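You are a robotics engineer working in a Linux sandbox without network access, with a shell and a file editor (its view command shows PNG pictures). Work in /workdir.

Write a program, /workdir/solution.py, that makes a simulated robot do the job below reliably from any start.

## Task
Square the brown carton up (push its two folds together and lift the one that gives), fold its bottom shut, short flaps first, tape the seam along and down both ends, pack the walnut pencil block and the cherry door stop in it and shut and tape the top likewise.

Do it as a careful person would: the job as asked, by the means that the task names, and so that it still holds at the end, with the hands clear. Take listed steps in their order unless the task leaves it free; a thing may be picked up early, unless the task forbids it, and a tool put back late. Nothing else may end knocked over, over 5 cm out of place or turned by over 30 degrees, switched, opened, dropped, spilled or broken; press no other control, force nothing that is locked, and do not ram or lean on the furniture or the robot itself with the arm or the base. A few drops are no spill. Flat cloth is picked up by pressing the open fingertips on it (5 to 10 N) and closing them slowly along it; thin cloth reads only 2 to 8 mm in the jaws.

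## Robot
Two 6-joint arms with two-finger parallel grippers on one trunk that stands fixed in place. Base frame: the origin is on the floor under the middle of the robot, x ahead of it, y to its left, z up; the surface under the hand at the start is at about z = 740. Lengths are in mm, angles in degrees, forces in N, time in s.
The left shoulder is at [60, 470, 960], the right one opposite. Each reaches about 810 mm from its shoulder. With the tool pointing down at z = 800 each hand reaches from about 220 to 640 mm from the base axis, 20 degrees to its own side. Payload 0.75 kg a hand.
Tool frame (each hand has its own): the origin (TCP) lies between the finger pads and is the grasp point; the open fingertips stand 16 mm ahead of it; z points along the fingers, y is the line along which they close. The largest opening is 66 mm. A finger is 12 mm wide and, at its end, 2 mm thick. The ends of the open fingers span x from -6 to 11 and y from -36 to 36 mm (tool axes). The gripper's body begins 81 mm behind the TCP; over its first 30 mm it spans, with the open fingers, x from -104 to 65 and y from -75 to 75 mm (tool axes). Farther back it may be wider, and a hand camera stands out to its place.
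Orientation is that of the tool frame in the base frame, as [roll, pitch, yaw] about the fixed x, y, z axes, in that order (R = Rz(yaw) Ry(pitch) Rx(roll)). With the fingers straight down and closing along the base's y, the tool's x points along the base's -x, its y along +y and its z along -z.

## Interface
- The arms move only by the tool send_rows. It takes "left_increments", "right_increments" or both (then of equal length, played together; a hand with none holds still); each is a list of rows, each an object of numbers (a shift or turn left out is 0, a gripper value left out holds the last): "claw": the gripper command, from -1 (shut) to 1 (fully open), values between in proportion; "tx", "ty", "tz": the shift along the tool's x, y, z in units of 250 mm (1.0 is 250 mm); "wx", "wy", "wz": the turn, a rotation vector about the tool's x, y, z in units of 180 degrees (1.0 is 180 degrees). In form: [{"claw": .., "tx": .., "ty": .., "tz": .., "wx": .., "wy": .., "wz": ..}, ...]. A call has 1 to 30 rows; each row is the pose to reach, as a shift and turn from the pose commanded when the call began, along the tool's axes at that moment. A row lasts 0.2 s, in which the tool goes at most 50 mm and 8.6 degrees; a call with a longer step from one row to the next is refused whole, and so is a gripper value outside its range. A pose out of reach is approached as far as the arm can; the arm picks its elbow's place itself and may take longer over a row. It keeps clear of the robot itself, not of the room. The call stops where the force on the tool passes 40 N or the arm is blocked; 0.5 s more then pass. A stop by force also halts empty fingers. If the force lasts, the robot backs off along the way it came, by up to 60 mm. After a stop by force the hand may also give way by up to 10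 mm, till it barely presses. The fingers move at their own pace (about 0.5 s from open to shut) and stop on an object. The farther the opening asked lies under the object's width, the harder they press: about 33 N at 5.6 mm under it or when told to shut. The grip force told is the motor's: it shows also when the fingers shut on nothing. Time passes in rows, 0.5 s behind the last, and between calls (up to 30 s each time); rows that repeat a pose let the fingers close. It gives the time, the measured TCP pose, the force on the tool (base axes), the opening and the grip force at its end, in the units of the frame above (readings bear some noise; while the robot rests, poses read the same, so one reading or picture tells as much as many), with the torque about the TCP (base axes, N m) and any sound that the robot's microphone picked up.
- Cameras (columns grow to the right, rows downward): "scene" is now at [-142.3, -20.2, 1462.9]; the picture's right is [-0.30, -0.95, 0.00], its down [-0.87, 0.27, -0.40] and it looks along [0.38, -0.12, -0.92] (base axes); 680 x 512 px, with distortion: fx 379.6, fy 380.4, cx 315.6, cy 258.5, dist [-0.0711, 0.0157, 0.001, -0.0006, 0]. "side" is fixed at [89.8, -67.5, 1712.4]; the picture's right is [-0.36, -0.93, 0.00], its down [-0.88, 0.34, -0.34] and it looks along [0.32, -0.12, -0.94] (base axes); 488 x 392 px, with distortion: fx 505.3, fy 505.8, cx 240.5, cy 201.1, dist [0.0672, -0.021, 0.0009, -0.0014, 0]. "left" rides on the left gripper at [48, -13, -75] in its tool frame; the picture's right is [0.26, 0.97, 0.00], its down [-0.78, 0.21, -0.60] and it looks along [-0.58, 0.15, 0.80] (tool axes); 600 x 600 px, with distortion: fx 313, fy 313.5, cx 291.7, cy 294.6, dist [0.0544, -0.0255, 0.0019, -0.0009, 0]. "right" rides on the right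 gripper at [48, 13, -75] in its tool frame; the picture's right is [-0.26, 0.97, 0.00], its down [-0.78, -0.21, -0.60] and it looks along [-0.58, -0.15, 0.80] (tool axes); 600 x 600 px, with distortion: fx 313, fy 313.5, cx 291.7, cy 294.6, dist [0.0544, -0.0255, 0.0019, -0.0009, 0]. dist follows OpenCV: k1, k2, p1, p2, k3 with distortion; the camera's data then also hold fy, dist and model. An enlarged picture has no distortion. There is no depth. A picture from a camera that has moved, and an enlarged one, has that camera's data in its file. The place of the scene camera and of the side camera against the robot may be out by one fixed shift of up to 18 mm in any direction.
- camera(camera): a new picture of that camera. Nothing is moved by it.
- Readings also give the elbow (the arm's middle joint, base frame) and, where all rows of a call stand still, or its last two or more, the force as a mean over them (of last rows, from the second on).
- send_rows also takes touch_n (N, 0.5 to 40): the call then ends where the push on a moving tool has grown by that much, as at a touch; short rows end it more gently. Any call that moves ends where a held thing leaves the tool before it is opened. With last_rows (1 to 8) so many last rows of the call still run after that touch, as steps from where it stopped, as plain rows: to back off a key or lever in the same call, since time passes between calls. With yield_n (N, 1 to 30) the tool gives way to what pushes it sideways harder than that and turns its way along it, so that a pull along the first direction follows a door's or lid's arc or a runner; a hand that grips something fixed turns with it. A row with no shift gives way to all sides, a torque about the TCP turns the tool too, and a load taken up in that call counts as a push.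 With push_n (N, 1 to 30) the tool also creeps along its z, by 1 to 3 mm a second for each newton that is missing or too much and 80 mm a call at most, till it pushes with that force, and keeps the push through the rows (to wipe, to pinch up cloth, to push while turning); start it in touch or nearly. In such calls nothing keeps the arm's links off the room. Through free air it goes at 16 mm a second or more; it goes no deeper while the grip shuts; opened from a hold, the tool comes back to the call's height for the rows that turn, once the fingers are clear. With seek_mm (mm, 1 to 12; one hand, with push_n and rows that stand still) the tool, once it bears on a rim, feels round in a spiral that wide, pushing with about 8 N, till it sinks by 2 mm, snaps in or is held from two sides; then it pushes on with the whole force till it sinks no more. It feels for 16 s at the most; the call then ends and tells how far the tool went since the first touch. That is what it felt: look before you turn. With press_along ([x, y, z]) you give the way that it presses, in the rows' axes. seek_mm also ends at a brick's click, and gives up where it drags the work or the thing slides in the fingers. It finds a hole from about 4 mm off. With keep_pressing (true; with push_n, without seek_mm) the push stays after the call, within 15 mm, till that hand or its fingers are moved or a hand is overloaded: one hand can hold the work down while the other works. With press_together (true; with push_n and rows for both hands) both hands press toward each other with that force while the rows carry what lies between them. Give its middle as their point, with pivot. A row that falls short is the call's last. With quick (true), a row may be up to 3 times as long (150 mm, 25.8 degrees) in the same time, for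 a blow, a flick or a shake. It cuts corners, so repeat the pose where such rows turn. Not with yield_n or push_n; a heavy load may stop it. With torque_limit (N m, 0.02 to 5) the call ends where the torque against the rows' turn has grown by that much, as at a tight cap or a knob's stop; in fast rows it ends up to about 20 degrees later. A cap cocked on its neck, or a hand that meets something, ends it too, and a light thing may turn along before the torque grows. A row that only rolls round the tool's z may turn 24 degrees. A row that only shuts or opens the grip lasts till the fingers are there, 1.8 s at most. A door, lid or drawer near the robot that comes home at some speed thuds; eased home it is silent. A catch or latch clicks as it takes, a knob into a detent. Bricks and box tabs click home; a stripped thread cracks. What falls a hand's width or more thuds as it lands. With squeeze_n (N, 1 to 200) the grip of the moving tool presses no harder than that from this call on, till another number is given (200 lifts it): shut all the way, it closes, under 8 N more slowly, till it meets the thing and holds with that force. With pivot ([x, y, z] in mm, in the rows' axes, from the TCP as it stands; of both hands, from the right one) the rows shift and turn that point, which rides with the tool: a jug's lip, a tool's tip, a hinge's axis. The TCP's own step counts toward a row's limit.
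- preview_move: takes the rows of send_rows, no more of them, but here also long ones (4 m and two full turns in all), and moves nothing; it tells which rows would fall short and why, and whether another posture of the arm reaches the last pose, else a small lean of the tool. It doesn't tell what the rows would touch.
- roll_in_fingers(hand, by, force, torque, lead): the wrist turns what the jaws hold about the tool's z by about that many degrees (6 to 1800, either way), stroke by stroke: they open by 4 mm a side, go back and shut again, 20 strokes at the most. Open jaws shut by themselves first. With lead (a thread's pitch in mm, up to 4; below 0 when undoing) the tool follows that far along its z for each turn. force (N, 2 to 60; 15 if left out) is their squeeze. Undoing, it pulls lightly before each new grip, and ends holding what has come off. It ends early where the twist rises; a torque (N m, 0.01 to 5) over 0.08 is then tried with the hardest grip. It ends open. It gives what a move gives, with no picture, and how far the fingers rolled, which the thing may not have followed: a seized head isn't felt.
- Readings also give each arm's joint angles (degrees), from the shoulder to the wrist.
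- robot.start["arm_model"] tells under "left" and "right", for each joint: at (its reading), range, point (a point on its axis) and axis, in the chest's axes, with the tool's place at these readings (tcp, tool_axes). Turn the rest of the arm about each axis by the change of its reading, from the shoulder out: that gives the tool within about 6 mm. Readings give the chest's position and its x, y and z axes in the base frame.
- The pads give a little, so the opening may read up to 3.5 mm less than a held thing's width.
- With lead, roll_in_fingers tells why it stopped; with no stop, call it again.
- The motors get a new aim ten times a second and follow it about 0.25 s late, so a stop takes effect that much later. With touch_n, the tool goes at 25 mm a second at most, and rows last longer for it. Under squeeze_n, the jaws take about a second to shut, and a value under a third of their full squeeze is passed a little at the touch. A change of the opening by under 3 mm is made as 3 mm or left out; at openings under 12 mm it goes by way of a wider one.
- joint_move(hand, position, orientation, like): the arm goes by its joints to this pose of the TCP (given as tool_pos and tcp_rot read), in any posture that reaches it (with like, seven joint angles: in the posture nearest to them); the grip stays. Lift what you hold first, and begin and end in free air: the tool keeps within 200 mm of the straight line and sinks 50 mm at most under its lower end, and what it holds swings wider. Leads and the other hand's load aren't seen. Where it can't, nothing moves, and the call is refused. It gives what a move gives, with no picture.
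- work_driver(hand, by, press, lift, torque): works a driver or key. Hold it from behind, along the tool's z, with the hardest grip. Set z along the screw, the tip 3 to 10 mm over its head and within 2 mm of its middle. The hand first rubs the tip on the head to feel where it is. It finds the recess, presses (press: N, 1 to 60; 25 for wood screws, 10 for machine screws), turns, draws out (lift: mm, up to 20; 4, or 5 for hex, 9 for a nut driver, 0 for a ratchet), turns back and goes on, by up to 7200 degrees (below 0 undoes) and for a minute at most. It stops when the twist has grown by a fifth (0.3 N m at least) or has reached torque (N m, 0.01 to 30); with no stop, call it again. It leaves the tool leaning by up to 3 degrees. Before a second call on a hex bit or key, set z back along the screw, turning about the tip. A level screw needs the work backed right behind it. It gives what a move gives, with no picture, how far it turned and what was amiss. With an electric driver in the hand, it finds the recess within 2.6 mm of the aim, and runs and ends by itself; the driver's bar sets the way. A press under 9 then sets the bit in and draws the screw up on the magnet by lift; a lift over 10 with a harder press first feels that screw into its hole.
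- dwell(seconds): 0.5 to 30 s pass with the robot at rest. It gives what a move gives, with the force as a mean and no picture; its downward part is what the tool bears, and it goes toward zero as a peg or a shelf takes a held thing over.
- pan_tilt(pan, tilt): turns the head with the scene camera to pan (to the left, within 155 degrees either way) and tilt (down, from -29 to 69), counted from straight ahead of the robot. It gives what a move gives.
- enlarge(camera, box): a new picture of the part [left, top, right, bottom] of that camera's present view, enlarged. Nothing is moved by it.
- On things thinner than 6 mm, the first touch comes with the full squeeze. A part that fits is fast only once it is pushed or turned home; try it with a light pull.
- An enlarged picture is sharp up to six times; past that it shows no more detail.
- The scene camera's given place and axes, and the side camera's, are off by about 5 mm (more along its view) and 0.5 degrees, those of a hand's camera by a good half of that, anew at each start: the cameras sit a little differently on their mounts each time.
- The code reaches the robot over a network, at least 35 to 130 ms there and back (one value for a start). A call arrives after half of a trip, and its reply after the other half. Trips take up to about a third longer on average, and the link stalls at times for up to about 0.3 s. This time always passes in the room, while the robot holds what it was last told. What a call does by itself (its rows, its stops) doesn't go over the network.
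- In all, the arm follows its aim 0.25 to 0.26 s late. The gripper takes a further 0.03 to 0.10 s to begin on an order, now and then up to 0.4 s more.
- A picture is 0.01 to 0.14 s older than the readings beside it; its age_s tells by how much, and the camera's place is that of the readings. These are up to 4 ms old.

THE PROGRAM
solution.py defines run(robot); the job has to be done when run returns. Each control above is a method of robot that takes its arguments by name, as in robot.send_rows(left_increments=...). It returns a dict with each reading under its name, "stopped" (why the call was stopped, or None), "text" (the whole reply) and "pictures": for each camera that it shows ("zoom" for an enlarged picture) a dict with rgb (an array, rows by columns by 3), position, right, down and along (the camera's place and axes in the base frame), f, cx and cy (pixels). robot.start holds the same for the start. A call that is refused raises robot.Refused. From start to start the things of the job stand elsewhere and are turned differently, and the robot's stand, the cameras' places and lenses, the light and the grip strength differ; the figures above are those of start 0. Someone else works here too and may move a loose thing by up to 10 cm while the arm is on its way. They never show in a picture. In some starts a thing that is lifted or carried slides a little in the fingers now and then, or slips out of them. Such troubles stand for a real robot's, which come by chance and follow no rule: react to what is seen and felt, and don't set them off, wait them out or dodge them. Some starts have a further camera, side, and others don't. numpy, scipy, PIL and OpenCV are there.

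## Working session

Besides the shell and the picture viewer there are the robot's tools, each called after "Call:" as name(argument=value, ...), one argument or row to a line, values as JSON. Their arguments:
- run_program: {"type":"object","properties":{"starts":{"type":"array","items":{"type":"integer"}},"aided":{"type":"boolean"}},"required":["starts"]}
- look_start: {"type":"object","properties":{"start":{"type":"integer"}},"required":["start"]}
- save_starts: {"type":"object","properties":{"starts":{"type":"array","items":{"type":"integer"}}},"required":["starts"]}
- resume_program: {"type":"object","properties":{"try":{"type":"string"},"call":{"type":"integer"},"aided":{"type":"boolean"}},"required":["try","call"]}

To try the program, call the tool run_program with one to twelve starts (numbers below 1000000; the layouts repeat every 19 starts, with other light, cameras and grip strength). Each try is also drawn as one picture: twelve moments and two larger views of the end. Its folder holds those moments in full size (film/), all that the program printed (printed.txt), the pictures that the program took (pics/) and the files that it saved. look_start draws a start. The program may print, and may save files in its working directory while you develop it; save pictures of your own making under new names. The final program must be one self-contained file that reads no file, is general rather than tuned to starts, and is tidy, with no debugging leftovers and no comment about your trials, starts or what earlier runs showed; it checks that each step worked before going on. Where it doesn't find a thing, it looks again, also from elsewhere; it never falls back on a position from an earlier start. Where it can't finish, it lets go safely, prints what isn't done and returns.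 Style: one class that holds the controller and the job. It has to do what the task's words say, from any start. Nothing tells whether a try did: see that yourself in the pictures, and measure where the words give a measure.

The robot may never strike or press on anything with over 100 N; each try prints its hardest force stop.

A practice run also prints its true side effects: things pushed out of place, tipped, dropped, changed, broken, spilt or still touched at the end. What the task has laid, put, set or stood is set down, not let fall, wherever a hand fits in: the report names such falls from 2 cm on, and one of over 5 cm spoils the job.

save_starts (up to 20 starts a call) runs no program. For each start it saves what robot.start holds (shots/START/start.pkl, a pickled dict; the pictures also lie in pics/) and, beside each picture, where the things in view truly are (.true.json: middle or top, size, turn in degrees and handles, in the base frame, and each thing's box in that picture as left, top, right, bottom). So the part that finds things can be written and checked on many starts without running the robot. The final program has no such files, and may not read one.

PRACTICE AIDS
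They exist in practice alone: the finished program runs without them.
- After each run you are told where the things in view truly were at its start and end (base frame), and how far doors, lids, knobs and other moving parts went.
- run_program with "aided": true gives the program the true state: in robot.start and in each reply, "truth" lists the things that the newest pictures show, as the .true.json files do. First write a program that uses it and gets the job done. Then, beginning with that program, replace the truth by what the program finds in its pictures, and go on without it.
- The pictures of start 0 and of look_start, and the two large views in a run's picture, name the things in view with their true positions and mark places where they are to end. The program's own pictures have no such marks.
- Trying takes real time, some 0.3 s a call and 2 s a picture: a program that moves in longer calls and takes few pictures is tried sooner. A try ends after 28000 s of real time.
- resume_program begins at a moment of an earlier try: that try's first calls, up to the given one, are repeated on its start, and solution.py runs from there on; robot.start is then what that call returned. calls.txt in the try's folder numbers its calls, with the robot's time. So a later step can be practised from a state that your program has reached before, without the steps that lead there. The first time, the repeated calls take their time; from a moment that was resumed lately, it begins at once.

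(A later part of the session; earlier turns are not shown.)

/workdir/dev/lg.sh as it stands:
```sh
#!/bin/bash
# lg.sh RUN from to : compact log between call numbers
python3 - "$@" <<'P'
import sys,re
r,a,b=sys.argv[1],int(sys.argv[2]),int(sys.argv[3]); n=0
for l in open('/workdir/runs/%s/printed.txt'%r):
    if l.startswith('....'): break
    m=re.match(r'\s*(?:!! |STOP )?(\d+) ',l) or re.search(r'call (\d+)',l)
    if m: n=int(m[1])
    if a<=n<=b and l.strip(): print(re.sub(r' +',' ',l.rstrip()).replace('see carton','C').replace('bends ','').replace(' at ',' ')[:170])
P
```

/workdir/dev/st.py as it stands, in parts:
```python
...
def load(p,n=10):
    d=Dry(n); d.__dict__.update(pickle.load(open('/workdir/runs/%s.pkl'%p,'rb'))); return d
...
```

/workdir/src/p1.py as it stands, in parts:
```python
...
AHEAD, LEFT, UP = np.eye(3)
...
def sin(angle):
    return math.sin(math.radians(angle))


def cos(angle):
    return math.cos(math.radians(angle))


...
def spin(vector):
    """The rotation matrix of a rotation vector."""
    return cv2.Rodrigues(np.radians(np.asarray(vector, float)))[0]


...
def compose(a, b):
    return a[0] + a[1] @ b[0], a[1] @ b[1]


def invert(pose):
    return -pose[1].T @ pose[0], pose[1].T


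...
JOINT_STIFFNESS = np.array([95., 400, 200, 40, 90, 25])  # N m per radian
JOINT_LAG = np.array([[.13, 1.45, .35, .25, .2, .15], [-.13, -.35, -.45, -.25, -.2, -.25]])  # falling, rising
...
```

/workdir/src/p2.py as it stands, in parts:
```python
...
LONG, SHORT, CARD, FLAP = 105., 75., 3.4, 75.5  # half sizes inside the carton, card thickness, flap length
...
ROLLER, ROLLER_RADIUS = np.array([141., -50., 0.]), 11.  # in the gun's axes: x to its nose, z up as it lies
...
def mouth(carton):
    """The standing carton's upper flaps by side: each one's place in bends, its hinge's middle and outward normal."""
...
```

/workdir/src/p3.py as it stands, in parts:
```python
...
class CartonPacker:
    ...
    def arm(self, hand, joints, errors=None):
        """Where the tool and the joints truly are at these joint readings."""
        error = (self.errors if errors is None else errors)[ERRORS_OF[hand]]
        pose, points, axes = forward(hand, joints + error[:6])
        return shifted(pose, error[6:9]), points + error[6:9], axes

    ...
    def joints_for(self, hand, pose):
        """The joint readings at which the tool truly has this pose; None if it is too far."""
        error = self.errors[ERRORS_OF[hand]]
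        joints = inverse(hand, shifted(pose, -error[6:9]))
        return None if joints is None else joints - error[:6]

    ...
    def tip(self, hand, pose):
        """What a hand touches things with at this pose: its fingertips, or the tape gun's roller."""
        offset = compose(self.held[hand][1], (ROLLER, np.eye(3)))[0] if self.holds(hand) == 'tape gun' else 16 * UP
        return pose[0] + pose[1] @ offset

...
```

```bash
cd /workdir; ls runs/117_start177 | grep '^t' | tr '\n' ' '; ls runs/117_start177/pics | tail -5; ls runs/117_start177/pics | grep -E '^(1039|1041|1130|1203|89[0-9])'; cat dev/mont.py
```

```text
t0383s.jpg t0397r.jpg t0501s.jpg t0515r.jpg t0819s.jpg t0834r.jpg t1025s.jpg t1039r.jpg t1041r.jpg t1067r.jpg t1069r.jpg t1115s.jpg t1130r.jpg t1132r.jpg t1140r.jpg t1142r.jpg t1188s.jpg t1203r.jpg t1205r.jpg t1213r.jpg t1215r.jpg t1263s.jpg t1278r.jpg t1280r.jpg t1288r.jpg t1290r.jpg t1340s.jpg t1355r.jpg t1357r.jpg t1365r.jpg t1367r.jpg 993_zoom.png
994_zoom.json
994_zoom.png
995_zoom.json
995_zoom.png
1041_zoom.json
1041_zoom.png
1203_zoom.json
1203_zoom.png
891_zoom.json
891_zoom.png
892_zoom.json
892_zoom.png
894_right.json
894_right.png
897_zoom.json
897_zoom.png
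898_zoom.json
898_zoom.png
import sys
from PIL import Image, ImageDraw
def mont(files,out='/tmp/m.png',cols=3,w=660):
    ims=[Image.open(f).convert('RGB') for f in files]
    ims=[i.resize((w,int(i.height*w/i.width)),Image.LANCZOS) for i in ims]
    h=max(i.height for i in ims); rows=(len(ims)+cols-1)//cols
    W=Image.new('RGB',(w*min(cols,len(ims)),h*rows))
    for k,i in enumerate(ims):
        ImageDraw.Draw(i).text((4,4),files[k].split('/')[-1],fill=(255,255,0))
        W.paste(i,((k%cols)*w,(k//cols)*h))
    W.save(out)
if __name__=='__main__':
    mont(sys.argv[3:],cols=int(sys.argv[1]),w=int(sys.argv[2]))
```

```bash
cd /workdir/runs/117_start177; python3 ../../dev/mont.py 3 480 t0834r.jpg t1039r.jpg t1041r.jpg t1130r.jpg t1203r.jpg t1355r.jpg
```

```text
(no output)
```

View /tmp/m.png

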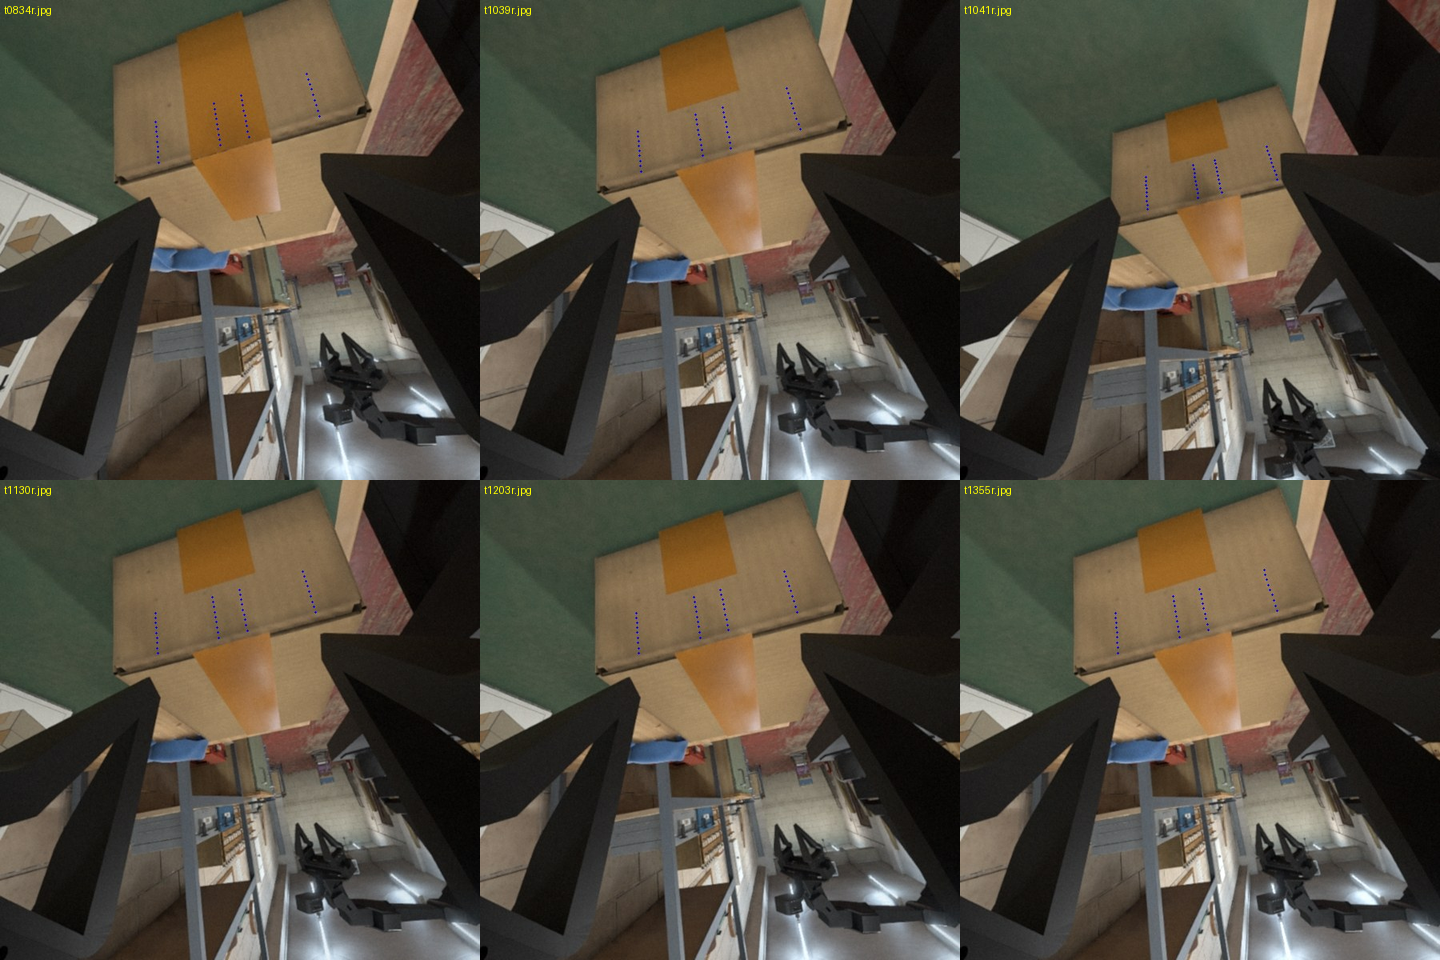

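```bash
cd /workdir; dev/lg.sh 117_start177 790 836 | cut -c1-170; sed -n '1,3p' runs/117_start177/calls.txt | cut -c1-400; grep -n "LONG\b.*=\|CARD.*=\|ROLLER" src/p1.py src/p2.py | head; cat dev/dv.py | head -150
```

```text
 795 held 0.72 [400,-129,1043] yaw 86 err [3,1,0] 0 tilt 89/89 in tool [-6,18,99] [0,-90,2] pivot 89 across -7 dip 69 roller [400,-126,893]
 799 heard: rip
 800 heard: rip, rip, rip
 807 held 0.67 [387,-393,909] yaw 87 err [3,1,1] 0 tilt 89/88 in tool [-4,18,98] [1,-90,1] pivot 89 across -6 dip 5 roller [394,-258,846]
 809 heard: rip
 810 heard: rip, snap, rip
 812 heard: snap
 818 C 0.60 [399,-138,794] yaw 87 [91,90,90,92,90,90,90,90,90] true [90,90,90,90,?,90,90,90,90] err [1,0,2] [0,0,2]
 819 tape scene True [39,53,39,53,-1,1,-1,0]
== 15_0 return_gun call 819 t 1821 cpu 148
 821 held 0.69 [385,-402,969] yaw 85 err [3,0,1] 0 tilt 89/89 in tool [-4,12,98] [4,-90,-2] pivot 89 across -6 dip 69 roller [386,-399,819]
 831 see tape gun 0.62 [450,-620,768] yaw 9 err [6,-2,-1] 0 tilt 0/0
== 15_1 mend_tail call 831 t 1850 cpu 151
 832 C 0.60 [399,-138,794] yaw 87 [91,90,90,92,90,90,90,90,90] true [90,?,?,?,?,?,?,90,90] err [1,0,2] [0,0,2]
 834 tape right True [57,62,55,61,-1,0,-2,1]
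== 16_0 face_untaped_end call 835 t 1862 cpu 151
 836 C 0.61 [399,-138,794] yaw 87 [91,90,90,92,90,90,90,90,90] true [90,90,90,90,90,90,90,90,90] err [1,0,2] [0,0,2]
1 1.2 s pan_tilt
2 7.9 s send_rows
3 11.2 s send_rows
src/p2.py:68:LONG, SHORT, CARD, FLAP = 105., 75., 3.4, 75.5  # half sizes inside the carton, card thickness, flap length
src/p2.py:71:ROLLER, ROLLER_RADIUS = np.array([141., -50., 0.]), 11.  # in the gun's axes: x to its nose, z up as it lies
src/p2.py:85:                 solid(cylinder(*ROLLER[:2], ROLLER_RADIUS, (-25, 25), 12), black),


import pickle, base64, traceback, time
from PIL import Image
np.set_printoptions(precision=1,suppress=True,linewidth=220)
TRUE={'carton':'brown carton','pencil block':'walnut pencil block','door stop':'cherry door stop','tape gun':'red tape gun','leaflet':'carton leaflet'}
FL=['brown carton left wall']+['brown carton %s %s flap'%(w,e) for e in('bottom','top') for w in('front','back','left','right')]
def ii(v): return str(np.rint(np.asarray(v,float)).astype(int).tolist()).replace(' ','')
class Pk(pickle.Pickler):
    def reducer_override(s,o):
        return (str,('fn',)) if o is shaded_wood else NotImplemented
def dump(o,f): Pk(f).dump(o); f.close()
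class Dev(CartonPacker):
    def __init__(s,robot):
        s.n=0; s.truth={}; s.at=(0,0); s.rgb=None; s.k=0
        super().__init__(robot)
        if STATES:
            s.__dict__.update(min((pickle.loads(base64.b64decode(t)) for t in STATES),key=lambda d:abs(d['reading']['clock']-robot.start['clock']))); s.at=AT or s.at
    def call(s,control,**a):
        s.n+=1; old=s.sounds; r=super().call(control,**a)
        if s.sounds!=old and old[-30:]!=s.sounds[-30:]: print('   ',s.n,s.sounds[len(old):][:80])
        for o in r.get('truth') or []: s.truth[o['name']]=dict(o,n=s.n)
        if control in('camera','enlarge'): s.rgb=r['pictures']['zoom' if control=='enlarge' else a['camera']]['rgb']
        for l in r.get('text','').splitlines():
            if 'out of reach' in l: print('SHORT',s.n,getattr(s,'step_name',''),l[:5],l[l.find('can:')+4:][:110])
        if r.get('stopped'): print('STOP',s.n,r['stopped'])
        return r
    def view(s,*a,**k):
        v=super().view(*a,**k); v['rgb']=s.rgb; return v
    def overlay(s,v,th,name):
        im=v['rgb'].copy(); p=probe(v,lambda x,_:(th,s.camera_pose(v)),np.zeros(1),np.ones((1,1)))
        if p:
            for uv,t,h in zip(p['pixels'],p['along'],polish([p],np.zeros(1),1.5)[2]):
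                a,b=[tuple(((uv+k*t)*16).astype(int).tolist()) for k in(-2,2)]; cv2.line(im,a,b,(0,255,255) if h>.3 else (255,0,255),1,cv2.LINE_AA,4)
        cv2.putText(im,name,(5,20),0,.6,(255,255,0),2); Image.fromarray(im).save('v%s.jpg'%name,quality=88)
    def fitted(s,views,thing,spread):
        r=super().fitted(views,thing,spread); s.last=(views,)+r; return r
    def err(s,th):
        T=s.truth; name=th['name']; t=T.get(TRUE[name])
        if name=='carton':
            P=part_poses(th); e=[P[k][0]-T['brown carton %s wall'%w]['centre'] for k,w in((1,'back'),(2,'left'),(3,'right')) if T.get('brown carton %s wall'%w,{}).get('n',-9)>=s.n-2]
            return 'at %s yaw %d bends %s true %s err %s'%(ii(middle_of(th)),heading(th['pose'][1][:,0]),ii(th['bends']),s.angles(),' '.join(map(ii,e[-2:])))
        return 'at %s yaw %d'%(ii(th['pose'][0]),heading(th['pose'][1][:,0]))+(' err %s %d tilt %d/%d'%(ii(th['pose'][0]-t['centre']),wrap(heading(th['pose'][1][:,0])-t['yaw'],180),math.degrees(math.acos(np.clip(th['pose'][1][2,2],-1,1))),t['tilt']) if t and t['n']>=s.n-2 else '')
    def brief(s):
        if not WATCH: return s.angles()
        return ' '.join('%s y%d t%d'%(ii(t['centre']),t.get('yaw',0),t.get('tilt',0)) for w in WATCH for t in [s.truth.get(TRUE.get(w,w))] if t and t['n']>=s.n)
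    def angles(s): return '['+','.join(str(round(s.truth[k]['now'])) if k in s.truth and s.truth[k]['n']>=s.n-2 else '?' for k in FL)+']'
    def see(s,name,*a,**k):
        guess=s.things[name]; ok=super().see(name,*a,**k); views,th,m=s.last
        if KEEP and (k.get('flaps',0)>5 or not ok): dump(dict(views=[dict(v,log=None) for v in views],guess=guess,k=k,errors=s.errors,true=s.angles()),open('k%04d.pkl'%s.n,'wb'))
        print('  %d see %s %.2f%s'%(s.n,name,m,'' if ok else ' FAIL'),s.err(th))
        for v in views: s.overlay(v,th,'%04d%s'%(s.n,v['camera'][0]))
        return ok
    def search(s,guesses,reach,turns,view,**k):
        ok=super().search(guesses,reach,turns,view,**k); name=guesses[0]['name']
        print('  %d search %s %s'%(s.n,name,'%.2f '%s.fitted([view],s.things[name],s.slack(s.things[name],.1,.1,.1,.1))[1]+s.err(s.things[name]) if ok else 'FAIL'))
        if view['camera']!='scene' or not ok:
            dump(dict(views=[dict(view,log=None)],guesses=guesses,errors=s.errors,things=s.things),open('q%04d.pkl'%s.n,'wb')); s.overlay(view,s.things[name] if ok else guesses[0],'%04d%s'%(s.n,view['camera'][0]))
        return ok
    def see_gun(s,*a):
        F=s.fitted; best=[]
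        def fitted(*b): r=F(*b); best.append((b[0],)+r); return r
        s.fitted=fitted
        try: super().see_gun(*a)
        finally:
            del s.fitted; s.last=max(best,key=lambda b:b[2])
            th=s.last[1]; print('  %d held %.2f'%(s.n,s.last[2]),s.err(th),'in tool',ii(s.held['right'][1][0]),ii(turn_of(s.held['right'][1][1])),'pivot %d'%s.gun_pivot(),'across %d'%compose(invert(s.held['right'][1]),(PADS,np.eye(3)))[0][2],'dip %d'%math.degrees(math.asin(-th['pose'][1][2,0])),'roller',ii(compose(th['pose'],(ROLLER,np.eye(3)))[0]))
            for v in s.last[0]: s.overlay(v,th,'%04d%s'%(s.n,v['camera'][0]))
    def shows_tape(s,view,line,across):
        ok=super().shows_tape(view,line,across); px=project(view['lens'],s.camera_pose(view),line+np.outer((-9,9,-50,50),across)[:,None]); y=sample(view['log'],px)[...,2]
        print('  %d tape %s %s %s'%(s.n,view['camera'],ok,ii(100*(np.percentile(y,[10,90],axis=1).T-np.median(y[2:])).ravel()))); im=view['rgb'].copy()
        for q in px.reshape(-1,2): cv2.circle(im,tuple(np.rint(q).astype(int).tolist()),1,(0,0,255),-1)
        Image.fromarray(im).save('t%04d%s.jpg'%(s.n,view['camera'][0]),quality=88); return ok
    def calibrate(s,c):
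        super().calibrate(c); print('  cal',s.errors[:15],s.errors[15:30],s.errors[30:]); print('  ',s.err(s.things['carton']))
    def follow(s,tracks,push=None,opening=None):
        super().follow(tracks,push,opening)
        if s.step_name in TRACE and sys._getframe(1).f_code.co_name not in('settle',)+(() if 'travel' in PEEK else ('travel',)):
            f=sys._getframe(1)
            while f.f_code.co_name in('move','nudge','bear','grip','relax','press','grasp'): f=f.f_back
            if f.f_code.co_name in QUIET: return
            if GUN and s.holds('right')=='tape gun':
                h=s.held['right']
                try: s.see_gun('right','scene')
                except RuntimeError: pass
                s.held['right']=h
            if PEEK and f.f_code.co_name in PEEK:
                s.call('enlarge',camera='scene',box=BOX); Image.fromarray(s.rgb).save('p%04d.jpg'%s.n,quality=88)
            print('    %d %s:%d'%(s.n,f.f_code.co_name,f.f_lineno-f.f_code.co_firstlineno),*['%s%s o%s F%s w%.1f'%(h[0].upper(),ii(s.tip(h,s.pose(h))),ii(s.overshoot(h)),ii(s.reading[h+'_ft_force']),s.width(h)) for h in tracks],s.brief() if PEEK and f.f_code.co_name in PEEK else '')
    def move(s,step=12,push=None,opening=None,**ways):
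        if sys._getframe(1).f_code.co_name in SPLIT and all(isinstance(w,list) for w in ways.values()):
            for k in range(max(map(len,ways.values()))):
                super().move(step,push,opening,**{h:w[k] for h,w in ways.items()})
        else: super().move(step,push,opening,**ways)
    def save(s,tag):
        d={k:v for k,v in s.__dict__.items() if k not in('robot','rgb','last')}; d['reading']={k:v for k,v in s.reading.items() if k not in('pictures','truth')}
        if s.overview: d['overview']=dict(s.overview,rgb=None,log=np.zeros(s.overview['log'].shape[:2]+(0,)))
        dump(d,open('s_%s.pkl'%tag,'wb'))
    def go(s):
        fails=done=0
        for i,(words,*steps) in enumerate(s.plan()):
            for attempt in range(ATTEMPTS):
                try:
                    for j,step in enumerate(steps):
                        if (i,j)<s.at: continue
                        s.at=(i,j); s.step_name=getattr(step,'func',step).__name__; s.save('%d_%d%s'%(i,j,'abcdefgh'[attempt].strip('a'))); print('== %d_%d %s call %d t %.0f cpu %.0f'%(i,j,s.step_name,s.n,s.reading['clock'],time.process_time()))
                        done+=1
                        if (i,j)>=UNTIL or done>STEPS: return
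                        step()
                    break
                except (RuntimeError,s.robot.Refused) as e:
                    s.call('camera',camera='scene'); Image.fromarray(s.rgb).save('fail%04d.jpg'%s.n); fails+=1
                    s.log.append('!! %d %d_%d %s %s %s'%(s.n,i,j,str(e)[:90],' '.join('%s:%d'%(t.name,t.lineno) for t in traceback.extract_tb(e.__traceback__)[1:4]),s.angles())); print(s.log[-1])
                    s.at=(i,0); s.save('fail%d'%s.n)
                    if fails>FAILS: return
                    s.step_name='back_off'; s.back_off()
            else: return
        s.at=(99,0); s.save('end')
    def inspect(s,*hands):
        for h in hands:
            f=mouth(s.things['carton']); m=middle_of(s.things['carton']); out=f[h]['out']; R=pointing(heading(-out),30)
            s.travel(h,tip_at(m+(LONG+70)*out+75*UP,R),FULL_OPENING,False); s.call('camera',camera=h); Image.fromarray(s.rgb).save('wall%04d.jpg'%s.n,quality=90); s.park(h)
    def report(s):
        print('\n'*1400); print(*s.log,sep='\n'); print('== end at',s.at,'call',s.n,'t %.0f'%s.reading['clock'])
import sys
def run(robot):
    d=Dev(robot); d.log=[]
    try: d.go(); d.inspect(*INSPECT)
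    except Exception: d.log.append(traceback.format_exc()[-700:])
    d.report()
```

```bash
cd /workdir; cat > /tmp/tl.py <<'E'
import re,glob,numpy as np
rows=[]
for d in sorted(glob.glob('runs/11[47]_start*')):
    L=open(d+'/printed.txt').read().split('\n'); c=None; cur=None
    for l in L:
        m=re.match(r'\s*(\d+) see carton [\d.]+ at \[(-?\d+),(-?\d+),(-?\d+)\] yaw (-?\d+)',l)
        if m: c=np.array(list(map(float,m.groups()[1:])))
        m=re.match(r'\s*(\d+) held .* dip (-?\d+) roller \[(-?\d+),(-?\d+),(-?\d+)\]',l)
        if m and int(m[2])<25 and c is not None and int(m[5])>815 and int(m[4])>-330:
            r=np.array(list(map(float,m.groups()[2:]))); y=np.radians(c[3]); o=np.array([np.cos(y),np.sin(y)]); o*=-np.sign(o[1])
            cur=[d[5:],int(m[1]),c[:2].astype(int).tolist(),round((r[:2]-c[:2])@o-108.4-11),int(r[2]-c[2]-55),int(m[2]),'',''];rows.append(cur)
        m=re.match(r'\s*(\d+) heard: (.*)',l)
        if m and cur and 0<int(m[1])-cur[1]<9: cur[6]+='%d:%s '%(int(m[1])-cur[1],m[2].replace('rip','r').replace('snap','S').replace(', ',''))
        m=re.match(r'\s*(\d+) tape right (\w+)',l)
        if m and cur and int(m[1])-cur[1]<45: cur[7]+=m[2][0]
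rows.sort(key=lambda r:r[3])
for r in rows: print(*r)
E
python3 /tmp/tl.py | awk '{print}' | cut -c5-
```

```text
start178 476 [440, -148] -5 3 4 2:r 7:S  
start178 604 [438, -149] -5 3 4 2:r 7:S  T
start172 489 [423, -144] -2 2 4 3:r 7:S  T
start157 363 [394, -143] -1 -8 6 4:r 6:r 8:S  T
start177 807 [399, -139] 0 -3 5 2:r 3:rSr 5:S  T
start181 388 [407, -144] 0 -10 7 4:r 5:r 7:S  T
start159 401 [400, -146] 1 -8 6 4:r 7:r  T
start159 524 [436, -147] 1 -14 7 3:r 7:r  T
start159 820 [390, -150] 1 -5 5 3:r 6:rSr 8:S  T
start155 765 [400, -150] 2 -5 6 2:r 5:Sr 7:S  T
start157 780 [390, -150] 2 -15 8 3:r 5:rSr 7:S  T
start159 333 [405, -146] 2 -8 5 5:S  FF
start160 470 [376, -147] 2 -18 8 3:r 7:r  T
start160 768 [391, -150] 2 -16 8 2:r 5:rSr 7:S  T
start165 488 [426, -148] 2 -27 11 2:r 3:r 5:S  T
start166 468 [381, -147] 2 -9 6 2:r 6:r 8:S  T
start172 1200 [412, -61] 2 -1 6 5:S  T
start177 368 [402, -140] 2 -9 6 3:r 6:r 8:S  T
start154 480 [393, -148] 3 -19 7 3:r 4:r 6:r 8:S  
start154 832 [385, -149] 3 -6 6 3:rSr 5:S  T
start154 939 [413, -147] 3 -9 6 3:rrSr 5:S  T
start155 896 [353, -145] 3 -6 6 3:r 7:S  T
start159 935 [410, -147] 3 -6 5 3:r 4:r 6:rSr 8:S  T
start160 359 [397, -145] 3 -17 7 3:r 4:r 7:r  T
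start161 332 [396, -150] 3 -8 6 3:r 7:r  T
start161 746 [385, -158] 3 -10 7 2:r 3:rSr 5:S  T
start161 876 [359, -146] 3 -11 7 2:r 3:rSr 5:S  T
start165 372 [393, -152] 3 -14 8 3:r 7:r  T
start165 803 [384, -152] 3 -14 7 3:r 6:rSr 8:S  T
start165 913 [408, -146] 3 -17 8 3:r 5:rSr 7:S  T
start171 521 [408, -150] 3 -5 6 2:r 3:r 5:r 7:S 8:thud  
start172 372 [404, -155] 3 -16 8 4:r 7:r  T
start172 930 [424, -147] 3 -15 9 3:r 4:rSr 6:S  
start175 703 [431, -148] 3 -3 6 4:r 6:S  T
start178 343 [392, -147] 3 -20 9 3:r 5:r 7:S  T
start181 804 [403, -139] 3 -16 8 3:r 5:rSr 7:S  T
start152 971 [376, -148] 4 -8 6 5:r 6:Sr 7:r 8:S  T
start155 356 [401, -147] 4 -6 6 2:r 4:r 5:r 7:S  T
start155 470 [367, -148] 4 -7 6 4:r 5:r 7:S  T
start157 892 [375, -143] 4 -16 8 2:r 4:r 5:rSr 7:S  T
start160 885 [408, -145] 4 -16 7 2:r 4:r 5:rSr 7:S  T
start161 452 [397, -146] 4 -11 7 3:r 4:r 7:r  T
start162 348 [396, -148] 4 -27 10 3:r 5:r 8:S  T
start163 491 [375, -148] 4 -10 7 3:r 6:r 8:S  T
start163 834 [395, -145] 4 -20 10 3:r 4:rSr 6:S  T
start163 951 [409, -147] 4 -9 7 3:r 5:rSr 7:S  T
start166 354 [388, -146] 4 -4 5 3:r 4:r 7:r  T
start166 796 [366, -149] 4 -4 6 3:r 5:S  T
start166 974 [401, -148] 4 -3 6 2:r 3:r 5:S  T
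start174 1151 [356, -150] 4 2 5 3:r 5:rSr 7:S  T
start175 499 [386, -162] 4 -12 8 3:r 5:S  T
start175 1388 [386, -148] 4 -4 6 5:S  FFFF
start177 487 [372, -148] 4 -6 5 3:r 6:r 8:S  T
start178 1008 [389, -149] 4 -19 9 3:r 4:rSr 6:S  T
start152 780 [377, -154] 5 -13 7 4:r 6:rSr 8:S  T
start152 903 [376, -147] 5 -9 7 5:S  FF
start154 364 [392, -143] 5 -11 6 3:r 5:r  T
start157 479 [405, -145] 5 -18 9 4:r 6:r 8:S  T
start164 808 [391, -155] 5 -9 6 3:r 4:r 5:rSr 7:S  T
start172 812 [396, -153] 5 -14 7 3:r 5:rSr 7:S  T
start174 355 [379, -139] 5 0 5 3:r 4:r 6:S  T
start174 879 [382, -160] 5 -3 5 3:r 5:r 7:S  T
start175 1309 [386, -148] 5 -4 6 5:S  FFFF
start175 1465 [386, -148] 5 -6 6 4:rSr 6:S  
start178 899 [386, -155] 5 -18 8 3:r 4:rSr 6:S  T
start181 925 [384, -144] 5 -17 8 3:r 5:rSr 7:S  T
start162 896 [410, -146] 6 -31 11 2:r 4:rSr 6:S  T
start163 369 [396, -145] 6 -16 8 3:r 7:r  T
start164 396 [399, -148] 6 -7 6 3:r 5:r 7:S  T
start164 509 [377, -151] 6 -8 6 3:r 5:r 7:S  T
start174 809 [382, -160] 6 -1 4 3:r 7:S  FF
start181 505 [394, -145] 6 -17 8 3:r 6:r 8:S  T
start168 486 [379, -149] 7 -25 11 3:r 6:r 8:S  T
start170 744 [388, -158] 7 -20 9 2:r 4:rSr 6:S  T
start170 886 [350, -148] 7 -19 9 3:r 5:rSr 7:S  T
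start171 343 [386, -148] 7 -7 6 3:r 4:r 6:S  T
start174 511 [367, -152] 7 -1 5 3:r 5:rr 7:S  T
start174 1005 [356, -150] 7 -1 5 3:r 7:S  FF
start174 1073 [356, -150] 7 -2 5 3:r 7:S  FFFF
start152 460 [367, -151] 8 -10 6 4:r 7:r  T
start164 923 [392, -148] 8 -7 6 3:r 5:rSr 7:S  T
start166 913 [401, -148] 8 -3 6 5:S  FF
start168 785 [377, -147] 8 -25 11 3:r 4:rSr 6:S  T
start170 445 [352, -153] 8 -22 10 3:r 5:r 7:S  T
start175 996 [384, -157] 8 -10 7 2:r 5:S  FF
start175 1065 [384, -158] 8 -10 7 3:r 6:S  T
start175 1183 [386, -148] 8 -7 7 5:S  
start177 1176 [362, -150] 8 -8 7 5:S  FFFF
start152 343 [376, -151] 9 -13 7 6:r 8:S  T
start162 462 [405, -146] 9 -31 11 3:r 5:r 7:S  T
start168 368 [394, -146] 9 -25 10 3:r 6:r 8:S  T
start168 897 [397, -146] 10 -26 12 2:r 4:rSr 5:r 6:S  T
start177 1013 [362, -151] 10 -4 7 5:S  FF
start177 1251 [362, -151] 10 -9 7 5:S  FFFF
start177 1103 [362, -151] 12 -4 6 5:S  FFFF
start177 1328 [362, -151] 12 -7 7 5:S  FFFF
start170 322 [394, -143] 13 -20 9 4:r 6:r 8:S  T
start177 1402 [362, -151] 13 -8 7 5:S  
```

```bash
cd /workdir/runs/117_start174; ls t*r.jpg | tr '\n' ' '; ls ../117_start175/t*r.jpg | sed 's/.*\///' | tr '\n' ' '; grep -n "heard" printed.txt | sed -n 8,40p | cut -c1-60 | tr '\n' ';'; python3 ../../dev/mont.py 4 400 $(ls t*r.jpg | sed -n '3p;5p;6p;8p') $(ls ../117_start175/t*r.jpg | sed -n '3p;5p;6p;10p')
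```

```text
t0383r.jpg t0538r.jpg t0838r.jpg t0840r.jpg t0908r.jpg t1034r.jpg t1036r.jpg t1102r.jpg t1104r.jpg t1112r.jpg t1114r.jpg t1180r.jpg t0526r.jpg t0731r.jpg t1023r.jpg t1025r.jpg t1093r.jpg t1269r.jpg t1271r.jpg t1336r.jpg t1338r.jpg t1346r.jpg t1348r.jpg t1414r.jpg t1416r.jpg t1424r.jpg t1426r.jpg t1516r.jpg 141:    514 heard: rip;142:    516 heard: rip, rip;143:    518 heard: snap;207:    800 heard: rip;208:    802 heard: rip, rip, rip;210:    812 heard: rip;211:    816 heard: snap;228:    871 heard: rip;229:    872 heard: rip, rip, rip;231:    882 heard: rip;232:    884 heard: rip;233:    886 heard: snap;261:    997 heard: rip;262:    998 heard: rip, rip, rip;264:    1008 heard: rip;265:    1012 heard: snap;282:    1063 heard: rip;283:    1066 heard: rip, rip, rip;285:    1076 heard: rip;286:    1080 heard: snap;308:    1141 heard: rip;309:    1144 heard: rip, rip, rip;311:    1154 heard: rip;312:    1156 heard: rip, snap, rip;313:    1158 heard: snap;
```

View /tmp/m.png

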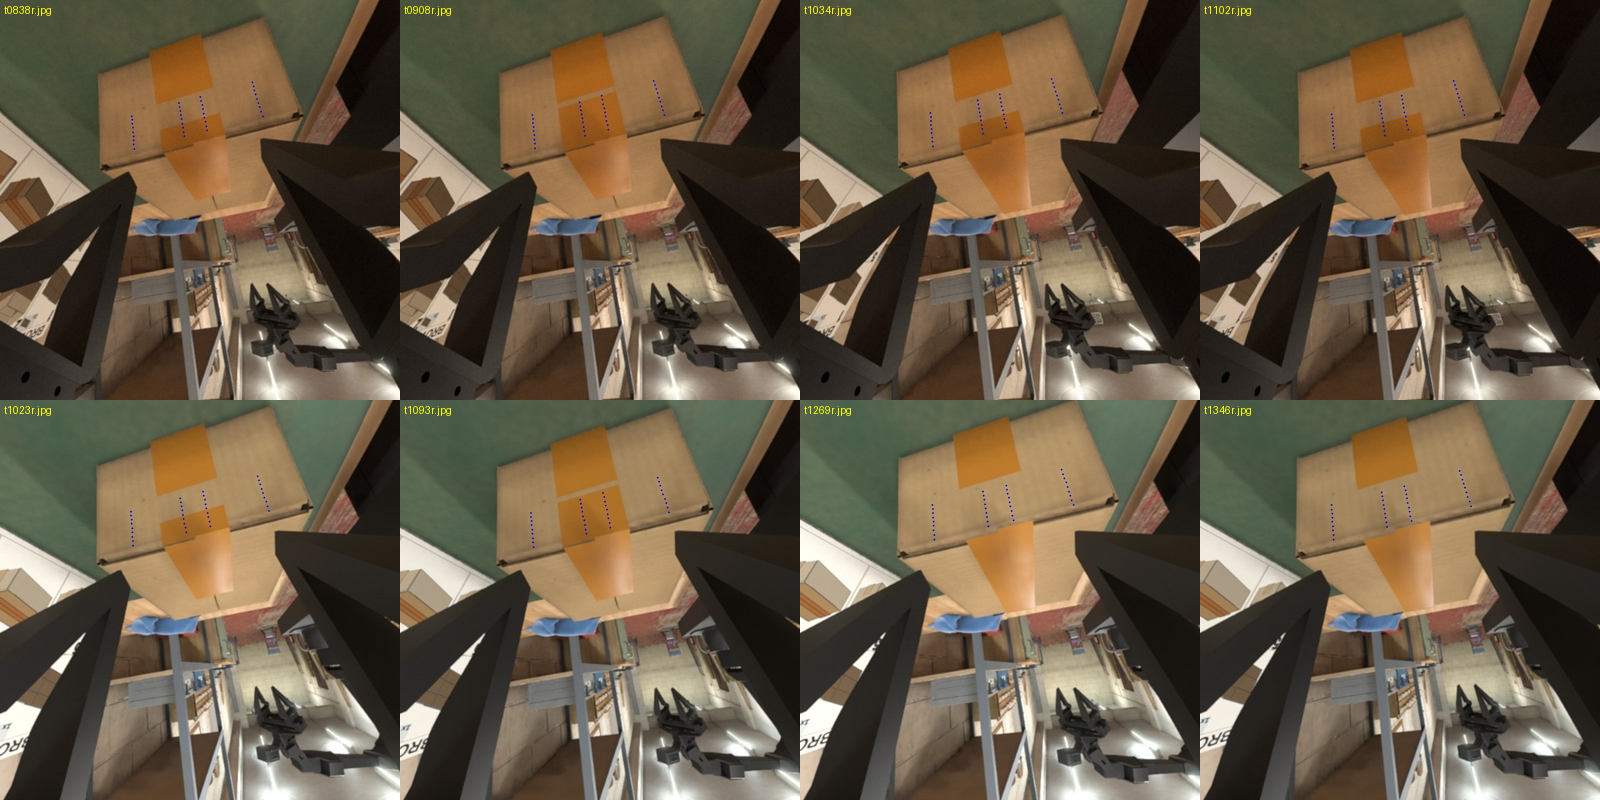

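```bash
cd /workdir; cat dev/st.py; grep -n "JOINT_LAG\|JOINT_STIFF" -A2 src/p1.py | head -12; sed -n 66,106p src/p2.py; sed -n 250,376p src/p5.py
```

```text
exec(open('/workdir/dev/dr.py').read().split("CART=0; LIM=5")[0]); CART=0; LIM=5
def load(p,n=10):
    d=Dry(n); d.__dict__.update(pickle.load(open('/workdir/runs/%s.pkl'%p,'rb'))); return d
def why(d,hand,way,spared=(),opening=None):
    Q=[d.joints_for(hand,p) for p in way]
    if any(q is None for q in Q): return 'far'
    t=d.tracks({hand:way[:1]+way},35)
    if not t: return 'no track leeway %d jump %d'%(min(map(leeway,Q)),np.abs(np.diff(Q,axis=0)).max())
    t=np.array(t[hand]); m=np.minimum(t-JOINT_RANGE[0],JOINT_RANGE[1]-t).min(0)
    return 'lee %s room %d'%(ii(m),d.clearances(hand,t,d.obstacles(hand,spared),opening).min())
142:JOINT_STIFFNESS = np.array([95., 400, 200, 40, 90, 25])  # N m per radian
143:JOINT_LAG = np.array([[.13, 1.45, .35, .25, .2, .15], [-.13, -.35, -.45, -.25, -.2, -.25]])  # falling, rising
144-UPPER_ARM, FOREARM, WRIST = np.array([60., 0., 300.]), 300., 200.
145-FLANGE = np.array([[0., 0, 1], [0, 1, 0], [-1, 0, 0]])


LONG, SHORT, CARD, FLAP = 105., 75., 3.4, 75.5  # half sizes inside the carton, card thickness, flap length
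HINGE = (50.8, 47.2)  # the long and the short flaps' hinges, from the carton's middle
FLAT = 2.  # the angle at the flat carton's folds
ROLLER, ROLLER_RADIUS = np.array([141., -50., 0.]), 11.  # in the gun's axes: x to its nose, z up as it lies
HANDLE, ROLL, NOSE = np.array([[-87., -17.7, 0.], [36., 9.6, 0.], [152., -50., -25.]])
GUN_RESTS = np.array([[0, 0, 1.], [0, 0, -1], [.111, .994, 0], [.368, -.93, 0], [-.763, -.647, 0]])  # what may be up
SHAPES = {
    'carton': [solid(cuboid((-a, a), (-b, b), (-CARD / 2, CARD / 2)), brown)
               for a, b in [(LONG, HINGE[0])] * 2 + [(SHORT, HINGE[1])] * 2]
    + [solid(cuboid((-a, a), (0, FLAP), (-CARD / 2, CARD / 2)), brown) for a in [103.5, 103.5, 71.5, 71.5] * 2],
    'pencil block': [solid(cuboid((-55, 55), (-22, 22), (-19, 19)), walnut, True, 6)],
    'door stop': [solid([(x, y, z) for x, z in ((-60, -17), (-60, 17), (-47, 17), (60, -14), (60, -17)) for y in (-19, 19)],
                        cherry, True, 6)],
    'tape gun': [solid([c for x, y, z in (((-152, -25), 7.5, 13.5), ((-149, -28), 10.5, 13.5), ((-149, -28), 7.5, 16.5))
                        for c in cuboid(x, (-17.7 - y, -17.7 + y), (-z, z))], red, False, 6),
                 solid(cylinder(*ROLL[:2], 52.5, (-24.5, 24.5)), amber, True),
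                 solid(cylinder(*ROLL[:2], 36, (-25.5, 25.5)), red),
                 solid(cylinder(*ROLLER[:2], ROLLER_RADIUS, (-25, 25), 12), black),
                 solid([(x, y, z) for x, y in ((-38, 21), (-38, -33), (140, -55), (147, -50), (65, 20)) for z in (-27.5, -25.5)], any_colour)],
    'leaflet': [solid([(x, y + d, z) for x in (-210, 210) for y, z in ((-76, -132), (76, 132)) for d in (0, 2)],
                      white, False, 20)],
}
RESTING_HEIGHT = {'carton': CARD, 'pencil block': 19., 'door stop': 17., 'tape gun': 27.5, 'leaflet': 132.}


def lying(name, x, y, yaw):
    """A thing as it lies on the table at the start. The carton's bends are its folds' angle and its eight flaps'."""
    bends = np.r_[FLAT, np.zeros(8)] if name == 'carton' else np.zeros(0)
    return dict(name=name, pose=(np.array([x, y, TABLE + RESTING_HEIGHT[name]]), spin(yaw * UP)), bends=bends)


def ways_to_lie(name, x, y, yaw):
    """A thing as it lies at the start, and on the other sides on which it may come down if it falls."""
    thing = lying(name, x, y, yaw)
    position, R = thing['pose']
    ups = {'pencil block': [LEFT], 'door stop': [LEFT, -LEFT], 'tape gun': GUN_RESTS[1:]}.get(name, ())
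    return [thing] + [grounded(dict(thing, pose=(position, R @ frame(up, AHEAD).T))) for up in ups]


    def free_spot(self, wanted, radius, *spared):
        """The place on the table nearest to the wanted one that has so much room around it."""
        shifts = np.array([(x, y, 0) for x in range(-40, 41, 10) for y in range(-100, 101, 10)])
        room = distance((wanted + shifts)[:, None] + np.outer([TABLE + 15, TABLE + 35], UP), self.thing_boxes(*spared), radius)
        return wanted + shifts[np.argmin(norm(shifts * [1.5, 1, 0]) - 6 * room)]

    def standing_place(self):
        return self.free_spot(np.array([395., -150., 0.]), 160., 'carton')

    def stand_up(self):
        """Pinch the lying carton's upper near flap, lift it till it hangs, and set it down with that mouth up."""
        carton = self.find('carton', folds=2.)
        if abs(carton['pose'][1][2, 1]) > .7:
            return
        ahead = unit(carton['pose'][1][:, 1] * np.sign(carton['pose'][1][0, 1]) * LEVEL)
        left, corners = np.cross(UP, ahead), np.vstack(corners_of(carton))
        grip = max((pose[0] for pose in part_poses(carton)[4:]), key=lambda hinge: hinge @ (UP - ahead)) - 42 * ahead
        depth, upright = ((corners - grip) @ ahead).max(), spin(-heading(ahead) * UP) @ spin(90 * left)
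        end = (self.standing_place() + upright @ (grip - middle_of(carton))) * LEVEL + (TABLE + depth) * UP
        stages = [(22, 0, grip[2] - 6), (22, 0, grip[2] + 10)]
        stages += [(tilt, share, TABLE + 14 + depth * sin(tilt) + 156 * cos(tilt))
                   for tilt, share in ((22, 0), (35, .25), (50, .5), (70, .8), (90, 1))] + [(90, 1, end[2] - 2)]

        def lifting(skew):
            axes = frame(cos(skew) * ahead + sin(skew) * left, -left)
            poses = [tip_at((grip + share * (end - grip)) * LEVEL + height * UP, spin(-share * heading(ahead) * UP) @ spin(tilt * left) @ axes)
                     for tilt, share, height in stages]
            return [shifted(poses[0], 6 * UP - 65 * ahead)] + poses

        way = self.choose('right', map(lifting, (22, 12, 0, -12, 34)), ('carton',), FULL_OPENING)
        if not way:
            raise RuntimeError('the flap is out of reach')
        self.travel('right', way[0], FULL_OPENING)
        self.still_there('carton')
        self.move(12, right=way[1])
        self.move(4, opening={'right': 0.}, right=way[2])
        self.grasp('right', .8, 8)
        self.move(14, right=way[3:-1])
        self.move(5, right=way[-1])
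        self.things['carton'] = dict(carton, pose=(end + upright @ (carton['pose'][0] - grip), upright @ carton['pose'][1]))
        self.grip(right=40.)
        self.nudge(15, right=-75 * self.aim('right')[1][:, 2])
        self.park()
        if abs(self.find('carton', shift=15., turn=6., folds=4.)['pose'][1][2, 1]) < .7:
            raise RuntimeError('the carton does not stand')

    def swivel(self, bearing, place):
        """Turn and shift the shut carton on the table, stroke by stroke, between the two hands' shut fingertips."""
        for stroke in range(8):
            carton = self.find('carton', shift=12., turn=8.)
            middle, now = middle_of(carton), heading(carton['pose'][1][:, 0])
            left_over, shift = wrap(bearing - now - 60) + 60, (place - middle) * LEVEL
            if abs(left_over) < 6 and norm(shift) < max(20, 11 * stroke):
                return self.park()
            strokes = [(start, np.clip(start + 1.15 * left_over, least, most), (LONG, SHORT)[k % 2] + CARD)
                       for least, most in ((45, 152), (55, 142), (55, 130)) for k in range(4) for start in [(now + 90 * k) % 360] if 35 < start < 160]
            for start, end, half in sorted(strokes, key=lambda s: .05 * abs(s[0] - 100) - (s[1] - s[0]) * np.sign(left_over)):
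                def at(hand, dip, share, gap, height):
                    angle, side = start + share * (end - start), np.sign(SHOULDER[hand][1])
                    axes = pointing(-72 + .45 * (angle - 108) if hand == 'left' else 50 + .55 * (angle - 50), dip)
                    return tip_at(middle + share * shift + side * (half + gap) * toward(angle) + height * UP, axes, -6)

                stages = [(0, 24, 70), (0, 20, 8), *((k / 8, 0, 8) for k in range(9)), (1, 20, 8), (1, 30, 80)]
                ways = {hand: self.choose(hand, ([at(hand, dip, *stage) for stage in stages] for dip in dips), ('carton', 'arm'), 0)
                        for hand, dips in zip(HANDS, ((49, 54, 59), (42, 48)))}
                if all(ways.values()):
                    break
            else:
                raise RuntimeError('the carton cannot be turned here')
            for hand in HANDS:
                self.travel(hand, ways[hand][0], 0)
            self.still_there('carton', 8)
            self.move(12, **{hand: ways[hand][1:3] for hand in HANDS})
            self.bear(left=-7 * toward(start), right=7 * toward(start))
            for first, push in ((3, 7 * toward((start + end) / 2)), (7, 7 * toward(end))):
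                self.move(8, {'left': -push, 'right': push}, **{hand: ways[hand][first:first + 4] for hand in HANDS})
            self.things['carton'] = dict(carton, pose=shifted(swung(carton['pose'], middle, .87 * (end - start) * UP), shift))
            self.relax(15, **{hand: ways[hand][-2:] for hand in HANDS})
        raise RuntimeError('the carton does not turn')

    def roll_over(self):
        """Lift the carton between the shut fingertips, beside the tape, and lay it on its side with its mouth to the robot."""
        carton = self.find('carton', shift=12., turn=6.)
        if carton['pose'][1][2, 1] > -.7:
            return
        middle, flaps = middle_of(carton), mouth(carton)
        left, end = flaps['left']['out'], self.standing_place() + (TABLE + SHORT + CARD) * UP
        top = (middle + end) / 2 * LEVEL + (TABLE + 165) * UP
        stages = [(middle + share * (top - middle), tilt) for share, tilt in ((0, 0), (.5, 0), (.6, 8), (.8, 18), (1, 35), (1, 55))]
        stages += [(top + share * (end - top), tilt) for share, tilt in ((.2, 70), (.45, 82), (.6, 90), (1, 90))]

        def at(hand, axes, place, tilt, gap=0.):
            out, turn = np.sign(SHOULDER[hand][1]) * left, spin(tilt * left)
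            point = place + (LONG + CARD + gap) * out + 48 * turn @ flaps['near']['out']
            return touching(point, out, turn @ axes)

        def carried(place, tilt):
            return dict(carton, pose=shifted(swung(carton['pose'], middle, tilt * left), place - middle))

        # The fingertips only hold if they meet the walls nearly square
        slants = [size * (cos(dip) * flaps['far']['out'] - sin(dip) * UP) for size in (.27, .34) for dip in (45, 30, 60)]
        ways = {hand: self.choose(hand, ([at(hand, axes, middle + 30 * UP, 0, 35), at(hand, axes, middle, 0, 20)]
                                         + [at(hand, axes, *stage) for stage in stages]
                                         + [at(hand, axes, end, 90, 22), at(hand, axes, end + 50 * UP, 90, 40)]
                                         for slant in slants for roll in (0, 180, 40, -40, 140, -140)
                                         for axes in [frame(slant - np.sign(SHOULDER[hand][1]) * left, slant) @ spin(roll * UP)]),
                                  ('carton', 'arm'), 0) for hand in HANDS}
        if not all(ways.values()):
            raise RuntimeError('the carton cannot be rolled over here')
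        for hand in HANDS:
            self.travel(hand, ways[hand][0], 0)
        self.still_there('carton')
        self.move(10, **{hand: ways[hand][1:3] for hand in HANDS})
        self.bear(left=-17 * left, right=17 * left)
        self.move(8, **{hand: ways[hand][3] for hand in HANDS})
        self.things['carton'] = carried(*stages[1])
        if not self.see('carton', resting=False, lift=10., tilt=3.) or middle_of(self.things['carton'])[2] < middle[2] + 8:
            self.move(8, **{hand: ways[hand][2] for hand in HANDS})
            self.things['carton'] = carton
            raise RuntimeError('the carton does not come up')
        self.move(10, **{hand: ways[hand][4:-2] for hand in HANDS})
        self.things['carton'] = carried(end, 90)
        self.relax(10, **{hand: ways[hand][-2:] for hand in HANDS})
        self.park()
        if self.find('carton', shift=15., turn=6.)['pose'][1][2, 1] < -.7:
            raise RuntimeError('the carton did not roll over')
```

```bash
cd /workdir; cat > /tmp/c1.py <<'E'
exec(open('/workdir/dev/st.py').read())
for st in('117_start177/s_16_3b','117_start174/s_14_4','114_start162/s_16_3'):
    try: d=load(st)
    except Exception as e: print(st,e); continue
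    flaps=mouth(d.things['carton']); out=flaps['right']['out']
    edge = (flaps['near']['hinge'] + flaps['far']['hinge']) / 2 + (LONG + CARD) * out + CARD / 2 * UP
    def at(point, tilt):
        axes = spin(tilt * np.cross(UP, out)) @ np.column_stack([-UP, -out, np.cross(UP, out)])
        return compose((point - axes @ ROLLER, axes), invert(d.held['right'][1]))
    print(st,edge)
    for ang,z in((70,0),(90,0),(90,-14),(90,-58)):
        nrm=cos(ang)*UP+sin(ang)*out
        p=at(edge+11*nrm+z*UP,20+.72*ang); q=d.joints_for('right',p); pose,pts,axes=d.arm('right',q); tip=d.tip('right',pose)
        J=np.cross(axes,tip-pts)
        C=J.T@np.diag(1/JOINT_STIFFNESS)@J/1000
        print(ang,z,q.round(1),'lever',(J@out).round(),'mm/N',round(out@C@out,2),'band mm',(np.radians(JOINT_LAG[0]-JOINT_LAG[1])*np.abs(J@out)).round(1))
E
python3 /tmp/c1.py; grep -l "tape_half:" runs/*/printed.txt | tail -8
```

```text
117_start177/s_16_3b [ 363.  -259.1  846. ]
70 0 [-33.3  16.8 115.   51.  100.5 -54.2] lever [-303.  -62. -211. -116. -139.    4.] mm/N 1.75 band mm [1.4 1.9 2.9 1.  1.  0. ]
90 0 [-37.4  35.2 111.4  52.9 105.6 -66.6] lever [-303.  -70. -199.  -37.  -66.    2.] mm/N 1.26 band mm [1.4 2.2 2.8 0.3 0.5 0. ]
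90 -14 [-37.4  37.4 111.   52.5 104.5 -68.1] lever [-303.  -79. -202.  -35.  -67.    2.] mm/N 1.27 band mm [1.4 2.5 2.8 0.3 0.5 0. ]
90 -58 [-37.4  44.7 108.9  51.6 101.3 -72.2] lever [-303. -106. -210.  -30.  -69.    2.] mm/N 1.29 band mm [1.4 3.3 2.9 0.3 0.5 0. ]
117_start174/s_14_4 [ 381.5 -268.6  845.8]
70 0 [-31.9  19.1 112.7  52.5 100.5 -53.7] lever [-322.  -64. -207. -109. -142.    3.] mm/N 1.84 band mm [1.5 2.  2.9 1.  1.  0. ]
90 0 [-35.8  37.  108.6  54.9 106.5 -65.2] lever [-322.  -73. -194.  -30.  -69.    1.] mm/N 1.37 band mm [1.5 2.3 2.7 0.3 0.5 0. ]
90 -14 [-35.8  39.2 108.2  54.6 105.5 -66.7] lever [-322.  -81. -197.  -29.  -69.    1.] mm/N 1.38 band mm [1.5 2.6 2.8 0.2 0.5 0. ]
90 -58 [-35.8  46.4 105.9  53.7 102.6 -70.7] lever [-322. -108. -205.  -24.  -71.    1.] mm/N 1.4 band mm [1.5 3.4 2.9 0.2 0.5 0. ]
114_start162/s_16_3 [ 408.7 -254.7  844.2]
70 0 [-31.3  22.5 105.4  57.1 103.9 -46.8] lever [-349.  -54. -178. -127. -125.    3.] mm/N 2.02 band mm [1.6 1.7 2.5 1.1 0.9 0. ]
90 0 [-35.1  39.3 102.   60.4 110.2 -58.3] lever [-349.  -62. -168.  -42.  -58.    2.] mm/N 1.51 band mm [1.6 2.  2.3 0.4 0.4 0. ]
90 -14 [-35.1  41.4 101.6  60.  109.3 -59.8] lever [-349.  -70. -171.  -41.  -59.    2.] mm/N 1.52 band mm [1.6 2.2 2.4 0.4 0.4 0. ]
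90 -58 [-35.1  48.2  99.5  59.  106.8 -63.9] lever [-349.  -94. -178.  -37.  -61.    2.] mm/N 1.54 band mm [1.6 2.9 2.5 0.3 0.4 0. ]
runs/097_start143/printed.txt
runs/099_start139/printed.txt
runs/101_start145/printed.txt
runs/101_start151/printed.txt
runs/117_start171/printed.txt
runs/117_start172/printed.txt
runs/117_start177/printed.txt
runs/117_start178/printed.txt
```

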